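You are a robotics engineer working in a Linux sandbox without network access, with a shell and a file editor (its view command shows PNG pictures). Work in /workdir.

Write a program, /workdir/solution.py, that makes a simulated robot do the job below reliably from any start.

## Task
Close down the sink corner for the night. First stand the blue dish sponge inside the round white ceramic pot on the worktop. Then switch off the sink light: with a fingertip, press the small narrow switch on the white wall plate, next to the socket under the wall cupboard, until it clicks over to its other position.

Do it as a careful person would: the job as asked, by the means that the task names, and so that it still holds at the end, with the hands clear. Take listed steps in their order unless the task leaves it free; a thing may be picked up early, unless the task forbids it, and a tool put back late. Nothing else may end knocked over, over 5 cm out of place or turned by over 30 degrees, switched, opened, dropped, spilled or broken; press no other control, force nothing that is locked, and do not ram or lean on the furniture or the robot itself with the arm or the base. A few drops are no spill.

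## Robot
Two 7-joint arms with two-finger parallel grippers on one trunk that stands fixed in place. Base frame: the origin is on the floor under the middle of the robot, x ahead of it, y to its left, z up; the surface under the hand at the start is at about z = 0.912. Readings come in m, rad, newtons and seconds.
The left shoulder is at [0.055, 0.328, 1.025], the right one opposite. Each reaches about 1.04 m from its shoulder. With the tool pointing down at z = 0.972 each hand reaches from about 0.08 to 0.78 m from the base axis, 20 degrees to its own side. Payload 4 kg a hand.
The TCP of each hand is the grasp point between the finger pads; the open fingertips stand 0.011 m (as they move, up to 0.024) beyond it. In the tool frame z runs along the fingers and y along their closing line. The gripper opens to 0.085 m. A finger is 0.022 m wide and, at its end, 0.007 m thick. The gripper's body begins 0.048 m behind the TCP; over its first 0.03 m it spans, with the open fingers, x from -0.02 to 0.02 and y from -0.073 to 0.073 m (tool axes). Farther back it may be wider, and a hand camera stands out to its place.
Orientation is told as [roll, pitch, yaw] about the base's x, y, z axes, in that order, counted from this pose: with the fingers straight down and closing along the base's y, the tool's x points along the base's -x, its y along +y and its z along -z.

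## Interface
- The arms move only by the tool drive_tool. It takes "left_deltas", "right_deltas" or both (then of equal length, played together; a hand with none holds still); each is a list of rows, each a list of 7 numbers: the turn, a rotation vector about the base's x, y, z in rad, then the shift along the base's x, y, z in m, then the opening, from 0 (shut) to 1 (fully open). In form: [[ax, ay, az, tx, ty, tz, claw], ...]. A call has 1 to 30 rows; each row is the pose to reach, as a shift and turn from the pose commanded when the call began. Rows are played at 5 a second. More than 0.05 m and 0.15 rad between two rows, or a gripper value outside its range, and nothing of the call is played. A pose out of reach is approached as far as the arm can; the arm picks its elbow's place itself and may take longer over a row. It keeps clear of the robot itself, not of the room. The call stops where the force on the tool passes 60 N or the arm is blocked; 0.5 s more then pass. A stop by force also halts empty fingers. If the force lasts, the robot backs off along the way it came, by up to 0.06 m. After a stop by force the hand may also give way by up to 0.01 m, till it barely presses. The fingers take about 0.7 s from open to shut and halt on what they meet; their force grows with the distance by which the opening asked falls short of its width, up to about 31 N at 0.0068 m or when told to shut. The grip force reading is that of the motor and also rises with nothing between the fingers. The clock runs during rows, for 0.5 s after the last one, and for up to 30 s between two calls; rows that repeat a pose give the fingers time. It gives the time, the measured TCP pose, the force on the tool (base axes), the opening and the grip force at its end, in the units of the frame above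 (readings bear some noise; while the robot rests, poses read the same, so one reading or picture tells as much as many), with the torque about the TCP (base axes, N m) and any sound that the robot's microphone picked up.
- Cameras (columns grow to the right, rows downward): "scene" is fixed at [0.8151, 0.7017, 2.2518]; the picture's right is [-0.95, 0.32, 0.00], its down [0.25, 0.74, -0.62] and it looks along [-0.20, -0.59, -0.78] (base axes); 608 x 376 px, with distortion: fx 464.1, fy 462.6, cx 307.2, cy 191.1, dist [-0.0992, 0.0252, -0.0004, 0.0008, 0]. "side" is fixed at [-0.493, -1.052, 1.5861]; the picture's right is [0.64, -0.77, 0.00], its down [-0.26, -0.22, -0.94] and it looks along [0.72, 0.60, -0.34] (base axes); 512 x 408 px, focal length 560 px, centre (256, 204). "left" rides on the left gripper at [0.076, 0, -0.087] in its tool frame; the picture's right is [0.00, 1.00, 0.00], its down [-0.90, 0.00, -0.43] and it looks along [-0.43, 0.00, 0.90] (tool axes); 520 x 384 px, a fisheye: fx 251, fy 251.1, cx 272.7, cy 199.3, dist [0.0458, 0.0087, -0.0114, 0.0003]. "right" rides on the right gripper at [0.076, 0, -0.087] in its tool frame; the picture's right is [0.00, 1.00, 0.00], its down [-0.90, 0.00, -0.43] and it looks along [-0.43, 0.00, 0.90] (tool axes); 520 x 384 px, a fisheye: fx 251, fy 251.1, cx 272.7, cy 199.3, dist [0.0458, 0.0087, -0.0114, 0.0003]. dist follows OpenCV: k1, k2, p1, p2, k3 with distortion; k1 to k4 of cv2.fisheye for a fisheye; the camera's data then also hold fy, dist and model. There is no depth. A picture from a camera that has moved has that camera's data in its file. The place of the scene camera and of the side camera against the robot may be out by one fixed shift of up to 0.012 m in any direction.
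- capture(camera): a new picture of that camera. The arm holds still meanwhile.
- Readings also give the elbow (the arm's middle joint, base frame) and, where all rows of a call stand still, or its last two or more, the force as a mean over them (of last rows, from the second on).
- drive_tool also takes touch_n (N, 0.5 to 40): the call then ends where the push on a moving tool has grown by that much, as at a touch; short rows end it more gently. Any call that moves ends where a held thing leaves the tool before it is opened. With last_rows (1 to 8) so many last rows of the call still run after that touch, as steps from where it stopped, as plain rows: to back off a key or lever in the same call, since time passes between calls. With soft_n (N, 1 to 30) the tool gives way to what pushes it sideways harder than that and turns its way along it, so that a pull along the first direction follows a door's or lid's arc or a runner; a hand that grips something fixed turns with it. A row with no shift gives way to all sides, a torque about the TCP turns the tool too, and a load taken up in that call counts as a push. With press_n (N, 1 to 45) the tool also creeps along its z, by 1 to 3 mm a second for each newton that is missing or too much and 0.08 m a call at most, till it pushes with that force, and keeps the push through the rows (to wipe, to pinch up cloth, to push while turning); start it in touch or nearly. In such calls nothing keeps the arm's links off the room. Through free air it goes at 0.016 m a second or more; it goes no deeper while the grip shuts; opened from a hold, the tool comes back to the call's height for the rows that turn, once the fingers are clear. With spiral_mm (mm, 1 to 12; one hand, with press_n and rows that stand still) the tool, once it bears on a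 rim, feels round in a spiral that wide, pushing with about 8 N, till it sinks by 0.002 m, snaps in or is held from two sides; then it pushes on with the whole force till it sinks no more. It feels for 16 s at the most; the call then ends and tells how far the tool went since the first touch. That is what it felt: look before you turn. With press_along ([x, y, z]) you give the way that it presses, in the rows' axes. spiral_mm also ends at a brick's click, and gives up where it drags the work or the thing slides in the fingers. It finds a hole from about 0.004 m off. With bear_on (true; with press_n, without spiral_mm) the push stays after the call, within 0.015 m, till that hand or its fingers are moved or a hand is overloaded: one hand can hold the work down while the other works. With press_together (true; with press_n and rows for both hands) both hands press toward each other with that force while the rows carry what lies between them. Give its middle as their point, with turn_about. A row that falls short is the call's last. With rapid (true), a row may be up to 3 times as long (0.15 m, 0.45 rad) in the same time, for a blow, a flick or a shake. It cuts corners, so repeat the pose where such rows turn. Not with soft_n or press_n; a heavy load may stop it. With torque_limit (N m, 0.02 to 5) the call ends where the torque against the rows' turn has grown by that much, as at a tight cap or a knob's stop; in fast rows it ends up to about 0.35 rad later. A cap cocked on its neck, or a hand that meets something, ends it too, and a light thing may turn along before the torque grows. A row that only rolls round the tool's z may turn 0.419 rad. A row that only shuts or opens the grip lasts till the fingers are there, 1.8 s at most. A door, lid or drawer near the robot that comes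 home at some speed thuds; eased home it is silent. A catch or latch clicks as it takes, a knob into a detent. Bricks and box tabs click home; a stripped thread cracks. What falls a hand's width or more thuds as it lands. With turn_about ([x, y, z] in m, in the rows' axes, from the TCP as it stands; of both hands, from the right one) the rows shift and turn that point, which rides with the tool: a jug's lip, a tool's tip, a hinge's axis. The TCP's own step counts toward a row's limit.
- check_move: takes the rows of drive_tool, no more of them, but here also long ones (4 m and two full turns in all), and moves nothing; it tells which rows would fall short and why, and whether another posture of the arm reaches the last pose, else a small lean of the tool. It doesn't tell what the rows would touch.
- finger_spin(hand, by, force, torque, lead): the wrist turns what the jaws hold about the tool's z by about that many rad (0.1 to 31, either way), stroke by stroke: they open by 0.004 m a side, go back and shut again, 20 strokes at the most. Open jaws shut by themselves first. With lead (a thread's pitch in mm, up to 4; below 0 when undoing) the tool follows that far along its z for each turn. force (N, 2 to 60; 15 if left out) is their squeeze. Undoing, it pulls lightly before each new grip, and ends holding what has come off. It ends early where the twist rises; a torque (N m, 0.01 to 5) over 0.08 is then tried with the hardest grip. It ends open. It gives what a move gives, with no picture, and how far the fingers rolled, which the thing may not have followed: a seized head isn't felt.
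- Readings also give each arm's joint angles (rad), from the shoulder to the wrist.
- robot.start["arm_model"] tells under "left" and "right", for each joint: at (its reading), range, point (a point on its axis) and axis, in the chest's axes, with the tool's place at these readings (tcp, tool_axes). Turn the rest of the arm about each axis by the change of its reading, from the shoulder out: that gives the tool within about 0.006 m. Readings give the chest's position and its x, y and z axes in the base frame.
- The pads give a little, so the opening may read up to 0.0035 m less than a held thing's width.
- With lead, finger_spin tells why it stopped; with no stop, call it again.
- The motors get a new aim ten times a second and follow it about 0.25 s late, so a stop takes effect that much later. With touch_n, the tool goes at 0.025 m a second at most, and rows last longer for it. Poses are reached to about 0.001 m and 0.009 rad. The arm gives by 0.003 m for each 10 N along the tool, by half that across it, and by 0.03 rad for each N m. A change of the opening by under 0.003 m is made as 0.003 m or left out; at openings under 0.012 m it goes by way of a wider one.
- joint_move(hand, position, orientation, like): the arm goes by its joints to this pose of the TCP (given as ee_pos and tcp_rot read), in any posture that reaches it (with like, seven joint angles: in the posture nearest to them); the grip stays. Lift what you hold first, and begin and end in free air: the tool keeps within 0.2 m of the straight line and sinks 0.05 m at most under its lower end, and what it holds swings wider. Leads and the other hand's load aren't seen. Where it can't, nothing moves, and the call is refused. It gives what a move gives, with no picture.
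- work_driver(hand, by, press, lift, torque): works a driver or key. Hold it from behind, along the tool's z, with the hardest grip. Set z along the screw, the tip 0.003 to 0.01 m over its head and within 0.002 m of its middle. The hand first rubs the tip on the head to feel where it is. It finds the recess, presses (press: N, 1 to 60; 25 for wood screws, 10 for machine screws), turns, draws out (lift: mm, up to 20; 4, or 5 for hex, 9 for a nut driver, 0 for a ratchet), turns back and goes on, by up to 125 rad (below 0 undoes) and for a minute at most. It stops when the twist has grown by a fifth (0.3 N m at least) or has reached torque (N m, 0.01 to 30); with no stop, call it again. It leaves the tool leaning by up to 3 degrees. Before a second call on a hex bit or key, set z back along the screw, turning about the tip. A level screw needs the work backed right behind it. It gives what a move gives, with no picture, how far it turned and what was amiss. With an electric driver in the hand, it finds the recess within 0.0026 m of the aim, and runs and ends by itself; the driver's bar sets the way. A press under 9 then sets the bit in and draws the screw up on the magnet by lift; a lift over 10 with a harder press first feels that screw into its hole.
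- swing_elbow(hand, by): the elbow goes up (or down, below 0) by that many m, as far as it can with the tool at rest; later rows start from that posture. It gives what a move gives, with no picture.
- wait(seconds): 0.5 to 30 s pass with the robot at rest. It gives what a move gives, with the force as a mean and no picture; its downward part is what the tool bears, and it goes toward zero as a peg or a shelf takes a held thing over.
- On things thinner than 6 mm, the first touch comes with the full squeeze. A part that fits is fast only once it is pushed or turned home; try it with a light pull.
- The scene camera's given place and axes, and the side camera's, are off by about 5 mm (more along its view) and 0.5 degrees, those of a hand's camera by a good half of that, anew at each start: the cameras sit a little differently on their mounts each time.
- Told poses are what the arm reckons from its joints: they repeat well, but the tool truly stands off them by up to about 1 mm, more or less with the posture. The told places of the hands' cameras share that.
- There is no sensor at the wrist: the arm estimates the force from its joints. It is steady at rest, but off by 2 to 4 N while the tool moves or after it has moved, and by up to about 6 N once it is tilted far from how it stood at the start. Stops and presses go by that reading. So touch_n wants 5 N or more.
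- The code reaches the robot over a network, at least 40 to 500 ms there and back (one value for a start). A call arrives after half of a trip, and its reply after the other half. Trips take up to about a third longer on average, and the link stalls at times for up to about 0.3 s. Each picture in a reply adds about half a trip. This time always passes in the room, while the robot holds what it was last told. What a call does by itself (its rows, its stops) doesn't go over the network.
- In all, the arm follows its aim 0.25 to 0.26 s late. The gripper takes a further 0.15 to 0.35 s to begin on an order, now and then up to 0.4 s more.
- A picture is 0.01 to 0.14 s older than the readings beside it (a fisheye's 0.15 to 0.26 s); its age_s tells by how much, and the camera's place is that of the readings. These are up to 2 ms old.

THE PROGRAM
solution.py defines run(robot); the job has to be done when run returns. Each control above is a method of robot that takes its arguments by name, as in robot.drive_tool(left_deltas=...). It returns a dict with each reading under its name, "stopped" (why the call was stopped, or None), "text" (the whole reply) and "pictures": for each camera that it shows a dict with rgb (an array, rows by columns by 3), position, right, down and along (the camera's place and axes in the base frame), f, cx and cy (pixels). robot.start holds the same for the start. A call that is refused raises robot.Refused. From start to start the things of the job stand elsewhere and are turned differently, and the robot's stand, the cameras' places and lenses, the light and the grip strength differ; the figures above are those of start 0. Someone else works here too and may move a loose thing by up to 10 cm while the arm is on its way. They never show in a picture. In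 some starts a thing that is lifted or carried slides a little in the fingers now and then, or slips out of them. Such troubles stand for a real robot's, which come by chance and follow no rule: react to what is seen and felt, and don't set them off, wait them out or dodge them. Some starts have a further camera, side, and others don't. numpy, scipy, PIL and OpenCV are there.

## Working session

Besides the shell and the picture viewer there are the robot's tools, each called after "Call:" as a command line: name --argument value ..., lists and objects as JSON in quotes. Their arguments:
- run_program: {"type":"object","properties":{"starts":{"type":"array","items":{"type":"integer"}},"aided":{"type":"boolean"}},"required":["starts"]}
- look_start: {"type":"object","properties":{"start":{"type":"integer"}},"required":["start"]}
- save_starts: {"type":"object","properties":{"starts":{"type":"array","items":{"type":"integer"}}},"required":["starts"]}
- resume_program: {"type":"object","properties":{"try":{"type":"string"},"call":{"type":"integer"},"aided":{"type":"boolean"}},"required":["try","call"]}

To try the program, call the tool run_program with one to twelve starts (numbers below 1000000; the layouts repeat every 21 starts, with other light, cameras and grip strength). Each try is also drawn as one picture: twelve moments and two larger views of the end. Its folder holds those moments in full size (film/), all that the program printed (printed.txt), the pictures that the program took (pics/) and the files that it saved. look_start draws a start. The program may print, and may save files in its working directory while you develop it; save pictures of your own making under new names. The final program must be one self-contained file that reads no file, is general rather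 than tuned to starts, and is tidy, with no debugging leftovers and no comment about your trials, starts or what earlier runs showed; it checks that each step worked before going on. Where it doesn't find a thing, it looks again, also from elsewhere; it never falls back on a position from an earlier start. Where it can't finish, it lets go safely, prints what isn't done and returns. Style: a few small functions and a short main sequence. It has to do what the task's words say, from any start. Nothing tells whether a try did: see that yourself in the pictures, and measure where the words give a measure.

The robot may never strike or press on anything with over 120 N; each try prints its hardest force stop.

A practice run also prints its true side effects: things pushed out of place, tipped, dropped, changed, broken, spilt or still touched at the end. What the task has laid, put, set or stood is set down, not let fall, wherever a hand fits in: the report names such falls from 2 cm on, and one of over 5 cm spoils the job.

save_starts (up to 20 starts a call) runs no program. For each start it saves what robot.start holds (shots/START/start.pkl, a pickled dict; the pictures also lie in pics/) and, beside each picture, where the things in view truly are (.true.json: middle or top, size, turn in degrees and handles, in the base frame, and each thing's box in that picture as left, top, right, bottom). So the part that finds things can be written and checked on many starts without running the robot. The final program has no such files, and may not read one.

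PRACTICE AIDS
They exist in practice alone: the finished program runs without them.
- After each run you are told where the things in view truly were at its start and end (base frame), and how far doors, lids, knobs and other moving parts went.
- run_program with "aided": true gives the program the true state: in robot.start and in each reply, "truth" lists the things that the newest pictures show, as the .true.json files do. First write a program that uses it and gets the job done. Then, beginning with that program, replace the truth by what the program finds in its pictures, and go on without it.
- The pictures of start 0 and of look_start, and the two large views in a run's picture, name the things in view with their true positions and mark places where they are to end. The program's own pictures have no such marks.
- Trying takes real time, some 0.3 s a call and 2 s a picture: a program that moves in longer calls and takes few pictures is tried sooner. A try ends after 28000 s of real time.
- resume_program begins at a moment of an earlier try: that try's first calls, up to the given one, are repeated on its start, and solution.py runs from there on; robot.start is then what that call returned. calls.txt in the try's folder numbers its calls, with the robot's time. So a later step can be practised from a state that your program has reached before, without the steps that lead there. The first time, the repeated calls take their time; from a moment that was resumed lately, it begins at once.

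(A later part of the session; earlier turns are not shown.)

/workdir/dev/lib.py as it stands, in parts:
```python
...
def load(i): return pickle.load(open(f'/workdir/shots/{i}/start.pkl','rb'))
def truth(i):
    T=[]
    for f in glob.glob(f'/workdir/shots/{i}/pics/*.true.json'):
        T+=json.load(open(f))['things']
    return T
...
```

View /workdir/dev/m.png

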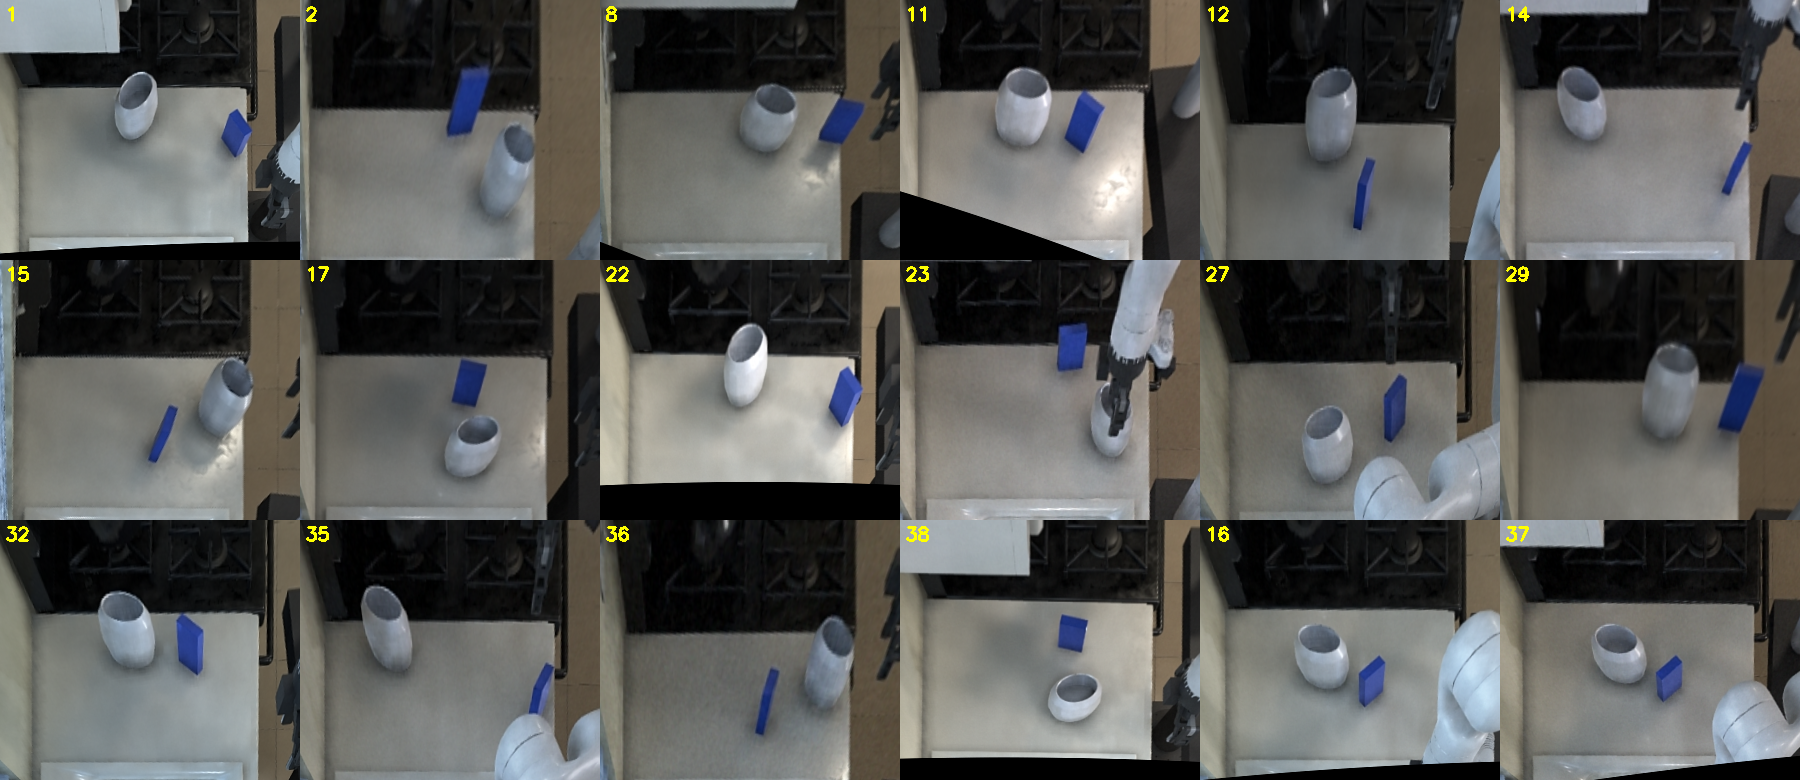

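```bash
cd /workdir; ls; ls dev src runs; cat src/a_head.py; cat src/b_vision.py
```

```text
dev
pics
runs
shots
solution.py
src
start0
dev:
base_explore.py
frames.json
frames.py
g.png
lib.py
log.png
logA.png
logview.py
m.png
m1.py
m2.py
ortho.png
ortho.py
ortho2.py
s1.png
s2.png
s3.png
s4.png
sheet.py
survey.py
t1.py
t2.py

runs:
002_start1
004_start12
005_start12

src:
a_head.py
b_vision.py
"""Stand the dish sponge in the ceramic pot, then switch the sink light off.

Poses are 4x4 matrices in the base frame. The kitchen frame has its origin on the floor under the
light switch, x into the wall and y towards the sink; where it lies is found in the pictures.
"""
from itertools import product

import cv2
import numpy as np
from scipy import ndimage
from scipy.optimize import least_squares
from scipy.spatial.transform import Rotation

# Sizes of the furniture and of the things, in metres.
WORKTOP_Z = 0.912
WORKTOP_FRONT, STOVE_SIDE, SINK_SIDE = -0.636, -0.236, 0.19
RIM_Z, POT_FLOOR_Z = WORKTOP_Z + 0.104, WORKTOP_Z + 0.036
POT_MOUTH = np.array([0.050, 0.033])
SPONGE = np.array([0.068, 0.024, 0.092])
SWITCH_Z = 1.193
CUBE = np.array(list(product((-0.5, 0.5), repeat=3)))


class Failed(Exception):
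    """A step that can't be finished."""


# ---- geometry

def frame(place=(0, 0, 0), rotation=np.eye(3)):
    """Pose from a place and a rotation matrix; both may be arrays of them."""
    place, rotation = np.asarray(place, float), np.asarray(rotation)
    pose = np.zeros(np.broadcast_shapes(place.shape[:-1], rotation.shape[:-2]) + (4, 4))
    pose[..., :3, :3], pose[..., :3, 3], pose[..., 3, 3] = rotation, place, 1
    return pose


def turn(axes, *angles):
    """Pose turned about its own axes, such as "ZY", by these angles."""
    angles = np.stack(np.broadcast_arrays(*angles), -1)
    matrices = Rotation.from_euler(axes, angles.reshape(-1, len(axes))).as_matrix()
    return frame(rotation=matrices.reshape(angles.shape[:-1] + (3, 3)))


def level(x, y, yaw, z=0.0):
    """Pose that is only turned about the vertical."""
    return frame(np.stack(np.broadcast_arrays(x, y, z), -1)) @ turn("Z", yaw)


def apply(pose, points):
    return points @ np.swapaxes(pose[..., :3, :3], -1, -2) + pose[..., None, :3, 3]


def heading(pose):
    return np.arctan2(pose[1, 0], pose[0, 0])


# ---- pictures

class View:
    """A picture with its camera."""

    def __init__(self, picture):
        self.picture = picture
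        self.eye = np.asarray(picture["position"], float)
        self.axes = np.array([picture[name] for name in ("right", "down", "along")], float)
        self.focal = np.array([picture["f"], picture.get("fy", picture["f"])])
        self.centre = np.array([picture["cx"], picture["cy"]])
        self.fisheye = picture.get("model") == "fisheye"
        self.dist = np.asarray(picture.get("dist", np.zeros(5)), float)
        rgb = cv2.GaussianBlur(np.asarray(picture["rgb"], np.float32), (0, 0), 0.6)
        red, green, blue = np.moveaxis(np.log(rgb + 10), -1, 0)
        self.blueness = blue - np.maximum(red, green)
        self.light = np.log(rgb.mean(-1) + 10)
        self.light[ndimage.binary_dilation(self.blueness > 0.4, iterations=2)] = np.nan

    def pixels(self, points):
        """Where points appear; NaN for those well outside the lens's field."""
        x, y, z = np.moveaxis(((points - self.eye) @ self.axes.T).astype(np.float32), -1, 0)
        k, off = self.dist.astype(np.float32), np.hypot(x, y) + 1e-9
        if self.fisheye:
            r = np.arctan2(off, z)
            bent = r * np.polyval([k[3], k[2], k[1], k[0], 1], r * r)
        else:
            r = off / np.maximum(z, 1e-3)
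            bent = r * np.polyval([k[4], k[1], k[0], 1], r * r)
        scale = np.where(r < (1.05 if self.fisheye else 1.3), bent / off, np.nan)
        return np.stack([x * scale, y * scale], -1) * self.focal + self.centre

    def rays(self, pixels):
        undistort = cv2.fisheye.undistortPoints if self.fisheye else cv2.undistortPoints
        flat = undistort(((pixels - self.centre) / self.focal)[:, None], np.eye(3), self.dist)[:, 0]
        rays = np.c_[flat, np.ones(len(flat))] @ self.axes
        return rays / np.linalg.norm(rays, axis=1, keepdims=True)

    def brightness(self, points):
        """Log brightness at points; NaN where they aren't shown."""
        u, v = np.moveaxis(np.nan_to_num(self.pixels(points), nan=-9), -1, 0)
        return ndimage.map_coordinates(self.light, [v, u], order=1, cval=np.nan)


def contrast(views, poses, bright, dark, full):
    """For each pose, how well the points "bright" outshine their partners "dark" (-1 to 1)."""
    bright, dark = apply(poses, bright), apply(poses, dark)
    steps = [np.tanh((view.brightness(bright) - view.brightness(dark)) / full) for view in views]
    return np.nan_to_num(steps).mean((0, -1))


def search(score, middle, span, step, stages):
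    """Three parameters with the best score(a, b, c, stage), on ever finer grids, and that score."""
    middle, span, step = (np.array(value, float) for value in (middle, span, step))
    for stage in range(stages):
        counts = np.round(span / step).astype(int)
        grid = middle + step * np.array(list(product(*(range(-n, n + 1) for n in counts))))
        scores = np.concatenate([score(*part.T, stage) for part in np.array_split(grid, len(grid) // 4000 + 1)])
        middle, span, step = grid[scores.argmax()], step * 5 / 3, step / 3
    return middle, scores.max()


def line(start, end, outward, count):
    """Points along an edge, each with the direction to its darker side."""
    return np.c_[np.linspace(start, end, count), np.tile(outward, (count, 1))]


def find_kitchen(views):
    """Kitchen frame, from the edges of the worktop and of the wall cupboard; None if they don't show."""
    edges = np.r_[line((WORKTOP_FRONT + 0.02, STOVE_SIDE, WORKTOP_Z), (-0.02, STOVE_SIDE, WORKTOP_Z), (0, -1, 0), 24),
                  line((WORKTOP_FRONT, STOVE_SIDE + 0.02, WORKTOP_Z), (WORKTOP_FRONT, 0.4, WORKTOP_Z), (-1, 0, 0), 24),
                  line((-0.30, 0.09, 1.355), (-0.06, 0.09, 1.355), (0, 0, -1), 8)]

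    def score(x, y, yaw, stage):
        across = edges[:, 3:] * (0.025, 0.012, 0.006)[stage]
        return contrast(views, level(x, y, yaw), edges[:, :3] - across, edges[:, :3] + across, 0.5)

    best, quality = search(score, (0.95, -0.1, 0), (0.3, 0.8, 0.3), (0.025, 0.025, 0.05), 3)
    return level(*best) if quality > 0.3 else None, quality


def find_pot(views, around, span):
    """Pose of the pot's mouth, a dark oval in a bright rim, within span of the pose around."""
    angles = np.linspace(0, 2 * np.pi, 32, endpoint=False)
    ring = np.c_[np.cos(angles), np.sin(angles), 0 * angles]

    def score(x, y, yaw, stage):
        rim, inside = (ring * np.append(POT_MOUTH + d, 0) for d in (0.002, (-0.010, -0.006, -0.005)[stage]))
        return contrast(views, around @ level(x, y, yaw), rim, inside, 0.25)

    best, quality = search(score, (0, 0, 0), (*span, 1.5), (0.007, 0.007, 0.3), 3)
    return around @ level(*best), quality


def blue_patch(view, kitchen):
    """Rays to the outline of the largest deep blue patch over the worktop, or None."""
    seeds = ndimage.binary_opening(view.blueness > 0.5)
    labels, count = ndimage.label(seeds)
    for index in np.argsort(-np.bincount(labels[seeds], minlength=count + 1))[:min(count, 8)]:
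        core = labels == index
        ray = view.rays(np.argwhere(core).mean(0)[None, ::-1])
        x, y, _ = apply(np.linalg.inv(kitchen), view.eye + ray * (0.97 - view.eye[2]) / ray[0, 2])[0]
        if core.sum() > 20 and ray[0, 2] < 0 and -0.8 < x < 0.03 and -0.5 < y < 0.5:
            patch = ndimage.binary_propagation(core, mask=view.blueness > 0.3)
            outline = patch & ~ndimage.binary_erosion(patch)
            return view.rays(np.argwhere(outline)[:, ::-1].astype(float))
    return None


def outline_errors(view, rays, pose):
    """By how many metres the sponge at this pose would stick out of the seen outline, all round."""
    axis = rays.mean(0) / np.linalg.norm(rays.mean(0))
    side = np.cross(view.axes[1], axis)
    side /= np.linalg.norm(side)
    angles = np.linspace(0, 2 * np.pi, 24, endpoint=False)[:, None]
    around = np.cos(angles) * side + np.sin(angles) * np.cross(axis, side)
    model, seen = (((p / (p @ axis)[:, None]) @ around.T).max(0) for p in (apply(pose, CUBE * SPONGE) - view.eye, rays))
    return (model - seen) * np.linalg.norm(pose[:3, 3] - view.eye)


def fit_sponge(view, rays, floor, rest):
    """Pose of the sponge resting on this floor in this attitude that best fills the outline, and its misfit."""
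    z = floor + np.abs(rest[2, :3]) @ SPONGE / 2
    ray = rays.mean(0)
    x, y, _ = view.eye + ray * (z - view.eye[2]) / ray[2]
    fits = [least_squares(lambda p: outline_errors(view, rays, level(*p, z) @ rest), (x, y, yaw),
                          loss="soft_l1", f_scale=0.002, x_scale=(1, 1, 25))
            for yaw in np.arange(0.1, np.pi, np.pi / 4)]
    best = min(fits, key=lambda fit: fit.cost)
    return level(*best.x, z) @ rest, np.sqrt(np.mean(best.fun ** 2))
```

```bash
cd /workdir; cat dev/lib.py; cat dev/base_explore.py; cat dev/t1.py; cat solution.py; cat dev/logview.py
```

```text
import pickle, json, glob, numpy as np, cv2, os
def load(i): return pickle.load(open(f'/workdir/shots/{i}/start.pkl','rb'))
def truth(i):
    T=[]
    for f in glob.glob(f'/workdir/shots/{i}/pics/*.true.json'):
        T+=json.load(open(f))['things']
    return T
def ltruth(i):
    T=[]
    for d in os.listdir('/workdir/shots'):
        if int(d)%21==i%21: T+=truth(int(d))
    return T
def get(T,n):
    for t in T:
        if t['name']==n: return t
def project(p,X):
    X=np.asarray(X,float); d=X-p['position']
    x,y,z=d@p['right'],d@p['down'],d@p['along']
    k=p.get('dist'); fy=p.get('fy',p['f'])
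    if p.get('model')=='fisheye':
        r=np.hypot(x,y)+1e-12; t=np.arctan2(r,z); t2=t*t
        s=t*(1+t2*(k[0]+t2*(k[1]+t2*(k[2]+t2*k[3]))))/r
        u,v=x*s,y*s
    else:
        u,v=x/z,y/z
        if k is not None:
            r2=u*u+v*v; g=1+r2*(k[0]+r2*(k[1]+r2*k[4]))
            u,v=u*g+2*k[2]*u*v+k[3]*(r2+2*u*u), v*g+k[2]*(r2+2*v*v)+2*k[3]*u*v
    return np.stack([p['f']*u+p['cx'],fy*v+p['cy']],-1)
def rays(p,uv):
    uv=np.asarray(uv,float).reshape(-1,1,2)
    K=np.array([[p['f'],0,p['cx']],[0,p.get('fy',p['f']),p['cy']],[0,0,1]])
    if p.get('model')=='fisheye': n=cv2.fisheye.undistortPoints(uv,K,np.array(p['dist']))
    else: n=cv2.undistortPoints(uv,K,np.array(p.get('dist',np.zeros(5))))
    n=n.reshape(-1,2); d=n[:,:1]*p['right']+n[:,1:]*p['down']+p['along']
    return d/np.linalg.norm(d,axis=1,keepdims=True)
def pts(T):
    out={}
    for t in T:
        if 'pivot' in t and t['name'] not in('oven knob',): out[t['name']]=np.array(t['pivot'][:2])
        if t['name'] in('stove kettle','dish soap pump'): out[t['name']]=np.array(t['centre'][:2])
    return out
_F={}
def frames():
    """kitchen frame (origin switch pivot) per layout: (x,y,yaw)"""
    if _F: return _F
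    if os.path.exists('/workdir/dev/frames.json'):
        _F.update({int(k):v for k,v in json.load(open('/workdir/dev/frames.json')).items()}); return _F
    from scipy.optimize import least_squares
    P=[pts(ltruth(i)) for i in range(21)]; names=sorted({n for p in P for n in p})
    AX=[get(ltruth(i),'sink light switch') for i in range(21)]
    def res(v):
        F=v[:63].reshape(21,3); K=v[63:].reshape(-1,2); r=[]
        for i,p in enumerate(P):
            c,s=np.cos(F[i,2]),np.sin(F[i,2])
            for n,q in p.items():
                k=K[names.index(n)]; r+=list(F[i,:2]+[c*k[0]-s*k[1],s*k[0]+c*k[1]]-q)
            if AX[i]: r.append(0.1*(F[i,2]+AX[i]['axis'][0]))
        r+=list(10*K[names.index('sink light switch')])
        return r
    v=least_squares(res,np.r_[np.tile([1,0,0],21),np.zeros(2*len(names))]).x
    print('max res',np.abs(res(v)).max()); 
    for n,k in zip(names,v[63:].reshape(-1,2)): print(n,k.round(3))
    _F.update({i:v[3*i:3*i+3].tolist() for i in range(21)}); json.dump(_F,open('/workdir/dev/frames.json','w'))
    return _F
def k2b(i,X):
    x,y,a=frames()[i%21]; c,s=np.cos(a),np.sin(a); X=np.asarray(X,float)
    return X@np.array([[c,s,0],[-s,c,0],[0,0,1]])+[x,y,0]
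def b2k(i,X):
    x,y,a=frames()[i%21]; c,s=np.cos(a),np.sin(a); X=np.asarray(X,float)
    return (X-[x,y,0])@np.array([[c,s,0],[-s,c,0],[0,0,1]]).T
def kpic(i,p):
    q=dict(p); q['position']=b2k(i,p['position'])
    for n in('right','down','along'): q[n]=b2k(i,p[n])-b2k(i,[0,0,0])
    return q
def sheet(ims, cols, path, labels=None):
    h=max(i.shape[0] for i in ims); w=max(i.shape[1] for i in ims)
    rows=(len(ims)+cols-1)//cols
    S=np.zeros((rows*h,cols*w,3),np.uint8)
    for k,i in enumerate(ims):
        r,c=divmod(k,cols); S[r*h:r*h+i.shape[0],c*w:c*w+i.shape[1]]=i
        if labels: cv2.putText(S,str(labels[k]),(c*w+5,r*h+20),0,0.6,(255,255,0),2)
    cv2.imwrite(path,S[...,::-1])
def warp(p,X):
    uv=project(p,X).astype(np.float32)
    im=cv2.remap(p['rgb'],uv[...,0],uv[...,1],cv2.INTER_LINEAR)
    ok=((X-p['position'])@p['along']>0.3*np.linalg.norm(X-p['position'],axis=-1))&(uv[...,0]>0)&(uv[...,1]>0)&(uv[...,0]<p['rgb'].shape[1]-1)&(uv[...,1]<p['rgb'].shape[0]-1)
    return im,ok
import numpy as np, cv2, pickle
from scipy.spatial.transform import Rotation as Rot
DOWN=np.diag([-1.,1,-1])
def tool(az,tilt,roll=0):
    return Rot.from_euler('ZYZ',[az,np.pi-tilt,np.pi+roll]).as_matrix()
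class H:
    def __init__(s,robot,side):
        s.r=robot; s.side=side; s.read(robot.start); s.claw=1.0; s.log=[]
    def read(s,rep):
        s.rep=rep; s.p=np.array(rep[s.side+'_ee_pos']); s.R=Rot.from_euler('xyz',rep[s.side+'_tcp_rot']).as_matrix()@DOWN
    def rows(s,p,R,claw,step=0.04,astep=0.13):
        w=Rot.from_matrix(R@s.R.T).as_rotvec(); d=np.array(p)-s.p
        n=int(max(1,np.ceil(np.linalg.norm(d)/step),np.ceil(np.linalg.norm(w)/astep)))
        return [[*map(float,w*k/n),*map(float,d*k/n),claw] for k in range(1,n+1)]
    def move(s,p=None,R=None,claw=None,step=0.04,hold=0,**kw):
        p=s.p if p is None else p; R=s.R if R is None else R
        if claw is not None: s.claw=claw
        rows=s.rows(p,R,s.claw,step); rows+=[rows[-1]]*hold
        rep=s.r.drive_tool(**{s.side+'_deltas':rows},**kw); s.read(rep)
        print('move',s.side,np.round(p,4),'->',s.p,'aerr %.3f'%Rot.from_matrix(R@s.R.T).magnitude(),'stop',rep['stopped'],'F',rep[s.side+'_force'],'gap',rep[s.side+'_finger_gap'],rep[s.side+'_grip_force'],'q',rep[s.side+'_joint angles'],'elb',rep[s.side+'_elbow'],list(rep.get('pictures',{})))
        return rep
LOG=[]
def cap(robot,cam,tag=''):
    rep=robot.capture(camera=cam); LOG.append((tag,cam,rep)); pickle.dump(LOG,open('log.pkl','wb')); return rep
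def get(rep,n):
    for t in rep['truth']:
        if t['name']==n: return t
class Kin:
    def __init__(s,robot,side):
        m=robot.start['arm_model'][side]; c=np.array(robot.start['chest position'])
        s.at=np.array(m['at']); s.pt=np.array(m['point'])+c; s.ax=np.array(m['axis']); s.ax/=np.linalg.norm(s.ax,axis=1)[:,None]
        s.tcp=np.array(m['tcp'])+c; s.R0=np.array(m['tool_axes']).T; s.lo,s.hi=np.array(m['range']).T
    def fk(s,q):
        R=np.eye(3); t=np.zeros(3); P=[];A=[]
        for i in range(7):
            P.append(R@s.pt[i]+t); A.append(R@s.ax[i]); Ri=Rot.from_rotvec(s.ax[i]*(q[i]-s.at[i])).as_matrix()
            t=t+R@(s.pt[i]-Ri@s.pt[i]); R=R@Ri
        return np.array(P),np.array(A),R@s.tcp+t,R@s.R0
    def ik(s,q,p,R,n=60):
        q=np.array(q,float)
        for _ in range(n):
            P,A,t,Rc=s.fk(q); e=np.r_[p-t,Rot.from_matrix(R@Rc.T).as_rotvec()]
            J=np.c_[np.cross(A,t-P),A].T; d=J.T@np.linalg.solve(J@J.T+1e-4*np.eye(6),e)
            q=np.clip(q+d*min(1,0.2/np.abs(d).max()),s.lo,s.hi)
        return q,np.abs(e).max()
def jmove(h,p,R,like):
    t0=h.rep['time_s']
    rep=h.r.joint_move(hand=h.side,position=list(map(float,p)),orientation=Rot.from_matrix(R@DOWN).as_euler('xyz').tolist(),like=list(map(float,like)))
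    h.read(rep); print('jmove',np.round(p,4),'->',h.p,'dt',rep['time_s']-t0,'like',np.round(like,3),'q',rep[h.side+'_joint angles'],rep['stopped']); return rep
def Q(h): return np.array(h.rep[h.side+'_joint angles'])
import sys,time; sys.path.insert(0,'/workdir/dev')
import lib, numpy as np
exec(open('/workdir/src/a_head.py').read()+open('/workdir/src/b_vision.py').read())
def wrap(a,p=np.pi): return (a+p/2)%p-p/2
for i in range(40):
    s=lib.load(i); T=lib.ltruth(i); v=View(s['pictures']['scene']); t=time.time()
    K,q=find_kitchen([v]); F=lib.frames()[i%21]; Kt=level(*F)
    if K is None: print(i,'no kitchen',q); continue
    c=np.array([[-0.33,0,0]]); ek=(apply(K,c)-apply(Kt,c))[0,:2]*1000
    t1=time.time()
    P,qp=find_pot([v],K@frame((-0.32,-0.02,RIM_Z)),(0.30,0.21)); pt=lib.get(T,'sponge pot')
    ep=((P[:2,3]-pt.get('top',pt.get('centre'))[:2])*1000).round() if pt else P[:2,3].round(3); ea=np.degrees(wrap(heading(P)-np.radians(pt['yaw']))) if pt else np.degrees(heading(P))
    t2=time.time()
    r=blue_patch(v,K); sp=lib.get(T,'dish sponge'); C=np.array(sp['corners'])[:,:2]; d=np.linalg.svd(C-C.mean(0))[2][0]
    if r is not None:
        R=[fit_sponge(v,r,WORKTOP_Z,rest) for rest in(np.eye(4),turn('X',np.pi/2),turn('Y',np.pi/2))]; S=R[0][0]
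        ss=f"{((S[:2,3]-sp['centre'][:2])*1000).round()} {np.degrees(wrap(heading(S)-np.arctan2(d[1],d[0]))):.0f} mis {[round(float(x[1])*1000,1) for x in R]}"
    else: ss=None
    print(i,f'K {ek.round()} {np.degrees(wrap(heading(K)-F[2])):.1f} q{q:.2f} | pot {ep} {ea:.0f} q{qp:.2f} | sp',ss,f'| t {t1-t:.1f} {t2-t1:.1f} {time.time()-t2:.1f}')
import numpy as np, cv2, pickle
from scipy.spatial.transform import Rotation as Rot
DOWN=np.diag([-1.,1,-1])
def tool(az,tilt,roll=0):
    return Rot.from_euler('ZYZ',[az,np.pi-tilt,np.pi+roll]).as_matrix()
class H:
    def __init__(s,robot,side):
        s.r=robot; s.side=side; s.read(robot.start); s.claw=1.0; s.log=[]
    def read(s,rep):
        s.rep=rep; s.p=np.array(rep[s.side+'_ee_pos']); s.R=Rot.from_euler('xyz',rep[s.side+'_tcp_rot']).as_matrix()@DOWN
    def rows(s,p,R,claw,step=0.04,astep=0.13):
        w=Rot.from_matrix(R@s.R.T).as_rotvec(); d=np.array(p)-s.p
        n=int(max(1,np.ceil(np.linalg.norm(d)/step),np.ceil(np.linalg.norm(w)/astep)))
        return [[*map(float,w*k/n),*map(float,d*k/n),claw] for k in range(1,n+1)]
    def move(s,p=None,R=None,claw=None,step=0.04,hold=0,**kw):
        p=s.p if p is None else p; R=s.R if R is None else R
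        if claw is not None: s.claw=claw
        rows=s.rows(p,R,s.claw,step); rows+=[rows[-1]]*hold
        rep=s.r.drive_tool(**{s.side+'_deltas':rows},**kw); s.read(rep)
        print('move',s.side,np.round(p,4),'->',s.p,'aerr %.3f'%Rot.from_matrix(R@s.R.T).magnitude(),'stop',rep['stopped'],'F',rep[s.side+'_force'],'gap',rep[s.side+'_finger_gap'],rep[s.side+'_grip_force'],'q',rep[s.side+'_joint angles'],'elb',rep[s.side+'_elbow'],list(rep.get('pictures',{})))
        return rep
LOG=[]
def cap(robot,cam,tag=''):
    rep=robot.capture(camera=cam); LOG.append((tag,cam,rep)); pickle.dump(LOG,open('log.pkl','wb')); return rep
def get(rep,n):
    for t in rep['truth']:
        if t['name']==n: return t
class Kin:
    def __init__(s,robot,side):
        m=robot.start['arm_model'][side]; c=np.array(robot.start['chest position'])
        s.at=np.array(m['at']); s.pt=np.array(m['point'])+c; s.ax=np.array(m['axis']); s.ax/=np.linalg.norm(s.ax,axis=1)[:,None]
        s.tcp=np.array(m['tcp'])+c; s.R0=np.array(m['tool_axes']).T; s.lo,s.hi=np.array(m['range']).T
    def fk(s,q):
        R=np.eye(3); t=np.zeros(3); P=[];A=[]
        for i in range(7):
            P.append(R@s.pt[i]+t); A.append(R@s.ax[i]); Ri=Rot.from_rotvec(s.ax[i]*(q[i]-s.at[i])).as_matrix()
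            t=t+R@(s.pt[i]-Ri@s.pt[i]); R=R@Ri
        return np.array(P),np.array(A),R@s.tcp+t,R@s.R0
    def ik(s,q,p,R,n=60):
        q=np.array(q,float)
        for _ in range(n):
            P,A,t,Rc=s.fk(q); e=np.r_[p-t,Rot.from_matrix(R@Rc.T).as_rotvec()]
            J=np.c_[np.cross(A,t-P),A].T; d=J.T@np.linalg.solve(J@J.T+1e-4*np.eye(6),e)
            q=np.clip(q+d*min(1,0.2/np.abs(d).max()),s.lo,s.hi)
        return q,np.abs(e).max()
def jmove(h,p,R,like):
    t0=h.rep['time_s']
    rep=h.r.joint_move(hand=h.side,position=list(map(float,p)),orientation=Rot.from_matrix(R@DOWN).as_euler('xyz').tolist(),like=list(map(float,like)))
    h.read(rep); print('jmove',np.round(p,4),'->',h.p,'dt',rep['time_s']-t0,'like',np.round(like,3),'q',rep[h.side+'_joint angles'],rep['stopped']); return rep
def Q(h): return np.array(h.rep[h.side+'_joint angles'])
def run(robot):
    h=H(robot,'right'); k=Kin(robot,'right')
    pot=np.array([0.587,-0.51,1.016]); sp=np.array([0.49,-0.313,1.004]); az=np.arctan2(0.0615,0.0185); th=np.radians(35)
    def mv(p,R=None,**kw):
        R=h.R if R is None else R
        q,e=k.ik(Q(h),np.array(p),R); r=h.move(p,R,**kw); print('   predicted',q.round(3)); return r
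    q=Q(h); q[6]+=np.pi
    R=tool(0,np.radians(45)); p=np.array([0.38,-0.36,1.14]); q,e=k.ik(q,p,R); print(e); r=jmove(h,p,R,q); print(r['text']); cap(robot,'right','survey')
    R=tool(az,th); mv(sp+[0,0,0.08]-0.03*R[:,2],R); cap(robot,'right','pre')
    mv(sp+[0,0,0.03]-0.03*R[:,2],R,claw=0.6); cap(robot,'right','pre2')
    mv(sp-[0,0,0.002],R); cap(robot,'right','at')
    for c in (0.35,0.28,0.2,0.1,0):
        h.move(claw=c); 
        if c in(0.2,0): cap(robot,'right',f'c{c}')
    cap(robot,'side')
    mv(sp+[0,0,0.03],R); r=cap(robot,'right','lift'); print(get(r,'dish sponge'))
    R=tool(np.radians(23),th); d=np.array([np.cos(0.4),np.sin(0.4),0])
    mv(pot+[0,0,0.11]-0.11*d,R); r=cap(robot,'right','look'); print(get(r,'dish sponge'))
    mv(pot+[0,0,0.11],R); r=cap(robot,'right','over'); print(get(r,'dish sponge')); cap(robot,'side')
    mv(pot+[0,0,0.04],R); r=cap(robot,'right','in'); print(get(r,'dish sponge'))
    for z in (0.03,0.02,0.012,0.006,0.0):
        r=h.move(pot+[0,0,z],R,touch_n=6,step=0.003); r=cap(robot,'right','in%g'%z); print(get(r,'dish sponge'),get(r,'sponge pot'))
    cap(robot,'side')
    h.move(claw=0.4); r=cap(robot,'right','rel'); print(get(r,'dish sponge'))
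    mv(pot+[0,0,0.07]-0.05*d,R); r=cap(robot,'right','up'); print(get(r,'dish sponge'))
    sw=np.array([0.872,-0.35,1.193]); R=tool(0.04,np.radians(85)); n=np.array([1,0.04,0])
    mv([0.5,-0.4,1.17],tool(0.04,np.radians(70)),claw=0)
    mv(sw-0.2*n,R); cap(robot,'right','sw')
    mv(sw-0.08*n+[0,0,-0.02],R); cap(robot,'right','sw')
    mv(sw-0.04*n+[0,0,0.035],R); cap(robot,'right','sw')
    r=h.move(sw-0.01*n+[0,0,0.035],R,touch_n=6,step=0.002); print(r['text']); cap(robot,'right','touch')
    p=h.p.copy(); r=h.move(p-0.004*n,R); p=p-0.004*n
    for z in (0.022,0.019,0.016,0.013,0.010,0.007):
        r=h.move([p[0],p[1],sw[2]+z],R,hold=2); print([l for l in r['text'].split('\n') if not l.startswith(('left','right_','chest'))], get(r,'sink light switch')['now'], r['right_wrist_torque'])
    cap(robot,'right','pressed'); cap(robot,'side')
    mv(sw-0.08*n+[0,0,-0.02],R); cap(robot,'right','sw'); cap(robot,'scene')
import sys; sys.path.insert(0,'/workdir/dev')
from lib import *
L=pickle.load(open(sys.argv[1]+'/log.pkl','rb'))
a=int(sys.argv[2]) if len(sys.argv)>2 else 0; b=int(sys.argv[3]) if len(sys.argv)>3 else 99
ims=[];lab=[]
for k,(tag,cam,rep) in list(enumerate(L))[a:b]:
    ims.append(rep['pictures'][cam]['rgb']); lab.append(f'{k} {tag} {cam}')
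sheet(ims,3,'/workdir/dev/log.png',lab); print(len(L), list(L[0][2]))
```

```bash
cd /workdir; python dev/logview.py runs/005_start12 0 12; cp dev/log.png dev/logA.png; python dev/logview.py runs/005_start12 15 30; python - <<'E'
import sys; sys.path.insert(0,'dev')
from lib import *
s=load(12); print(s.keys()); print(s['text'][:3000]); print(s['arm_model']['right'])
print(truth(12)[:8])
E
```

```text
28 ['stopped', 'text', 'taken', 'truth', 'pictures']
28 ['stopped', 'text', 'taken', 'truth', 'pictures']
dict_keys(['stopped', 'text', 'time_s', 'left_ee_pos', 'left_tcp_rot', 'left_force', 'left_wrist_torque', 'left_finger_gap', 'left_grip_force', 'left_joint angles', 'left_elbow', 'right_ee_pos', 'right_tcp_rot', 'right_force', 'right_wrist_torque', 'right_finger_gap', 'right_grip_force', 'right_joint angles', 'right_elbow', 'chest position', 'chest axes', 'pictures', 'arm_model'])
time_s: 0.0
left_ee_pos: [0.3741, 0.336, 1.1288]
left_tcp_rot: [0.004, -0.002, 0.0]
left_force: [0.0, 0.0, 0.0]
left_wrist_torque: [0.0, 0.0, 0.0]
left_finger_gap: 0.0853
left_grip_force: 0.1
left_joint angles: [-1.909, -0.374, -1.344, 1.569, -0.363, 1.651, -2.592]
left_elbow: [0.1031, 0.1771, 1.4141]
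right_ee_pos: [0.3735, -0.3351, 1.1294]
right_tcp_rot: [0.0, -0.002, 0.0]
right_force: [0.0, 0.0, 0.0]
right_wrist_torque: [0.0, 0.0, 0.0]
right_finger_gap: 0.0853
right_grip_force: 0.0
right_joint angles: [-1.908, -0.37, -1.344, 1.569, -0.363, 1.653, -2.594]
right_elbow: [0.1021, -0.1769, 1.4151]
chest position: [0.0, 0.0002, 1.0249]
chest axes: [[1.0, 0.0, 0.0], [0.0, 1.0, 0.0], [0.0, 0.0, 1.0]]
{'at': [-1.90712, -0.37053, -1.3439, 1.56853, -0.36216, 1.65352, -2.59338], 'range': [[-3.05433, 3.05433], [-2.19911, 2.19911], [-3.05433, 3.05433], [0.03491, 2.53073], [-3.05433, 3.05433], [-2.04204, 2.04204], [-3.05433, 3.05433]], 'point': [[0.06, -0.33, -0.1284], [0.0549, -0.3282, 0.0], [0.074, -0.2542, 0.1961], [0.1024, -0.1773, 0.39], [0.2831, -0.2805, 0.4051], [0.3733, -0.3352, 0.414], [0.3735, -0.3351, 0.2465]], 'axis': [[0.0, 0.0, 1.0], [0.944, -0.33, 0.0], [-0.1195, -0.3418, -0.9322], [0.5121, 0.7832, -0.3528], [-0.8509, 0.5187, -0.0836], [0.5205, 0.8539, 0.0003], [-0.0009, 0.0002, 1.0]], 'slides': [False, False, False, False, False, False, False], 'tcp': [0.3737, -0.3352, 0.1045], 'tool_axes': [[-1.0, -0.0007, -0.0009], [-0.0007, 1.0, -0.0002], [0.0009, -0.0002, -1.0]]}
[{'name': 'dish sponge', 'centre': [0.49, -0.313, 0.958], 'corners': [[0.508, -0.285, 0.994], [0.49, -0.28, 0.925], [0.471, -0.341, 0.926], [0.49, -0.347, 0.994]], 'top_z': 1.004, 'box': [236, 305, 272, 366]}, {'name': 'sink light switch', 'centre': [0.863, -0.35, 1.197], 'handles': [[0.857, -0.35, 1.199]], 'moves': 'turns', 'axis': [-0.04, 1.0, 0.0], 'pivot': [0.872, -0.35, 1.193], 'now': 25.0, 'shut_open': [-25.0, 25.0]}, {'name': 'faucet spout', 'centre': [0.629, 0.348, 1.171], 'handles': [[0.547, 0.384, 1.105]], 'moves': 'turns', 'axis': [0.0, 0.0, 1.0], 'pivot': [0.751, 0.295, 0.924], 'now': 0.0,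 'shut_open': [-10.0, 85.0], 'box': [17, 55, 124, 215]}, {'name': 'sponge pot', 'centre': [0.587, -0.51, 0.964], 'size': [0.14, 0.091, 0.104], 'yaw': 23.0, 'tilt': 0, 'foot_top_z': [0.912, 1.016], 'box': [354, 300, 413, 392]}, {'name': 'faucet lever', 'centre': [0.754, 0.213, 0.996], 'handles': [[0.754, 0.207, 1.06]], 'moves': 'turns', 'axis': [0.04, -1.0, 0.0], 'pivot': [0.754, 0.213, 0.99], 'now': 0.0, 'shut_open': [0.0, 50.0], 'box': [137, 146, 157, 191]}, {'name': 'dish soap bottle', 'centre': [0.758, 0.482, 1.03], 'size': [0.076, 0.076, 0.213], 'yaw': -88.0, 'tilt': 0, 'foot_top_z': [0.924, 1.137], 'box': [63, 134, 98, 183]}, {'name': 'dish sponge', 'centre': [0.49, -0.313, 0.958], 'corners': [[0.508, -0.285, 0.994], [0.49, -0.28, 0.925], [0.471, -0.341, 0.926], [0.49, -0.347, 0.994]], 'top_z': 1.004, 'box': [326, 253, 341, 296]}, {'name': 'sink light switch', 'centre': [0.863, -0.35, 1.197], 'handles': [[0.857, -0.35, 1.199]], 'moves': 'turns', 'axis': [-0.04, 1.0, 0.0], 'pivot': [0.872, -0.35, 1.193], 'now': 25.0, 'shut_open': [-25.0, 25.0], 'box': [184, 187, 193, 194]}]
```

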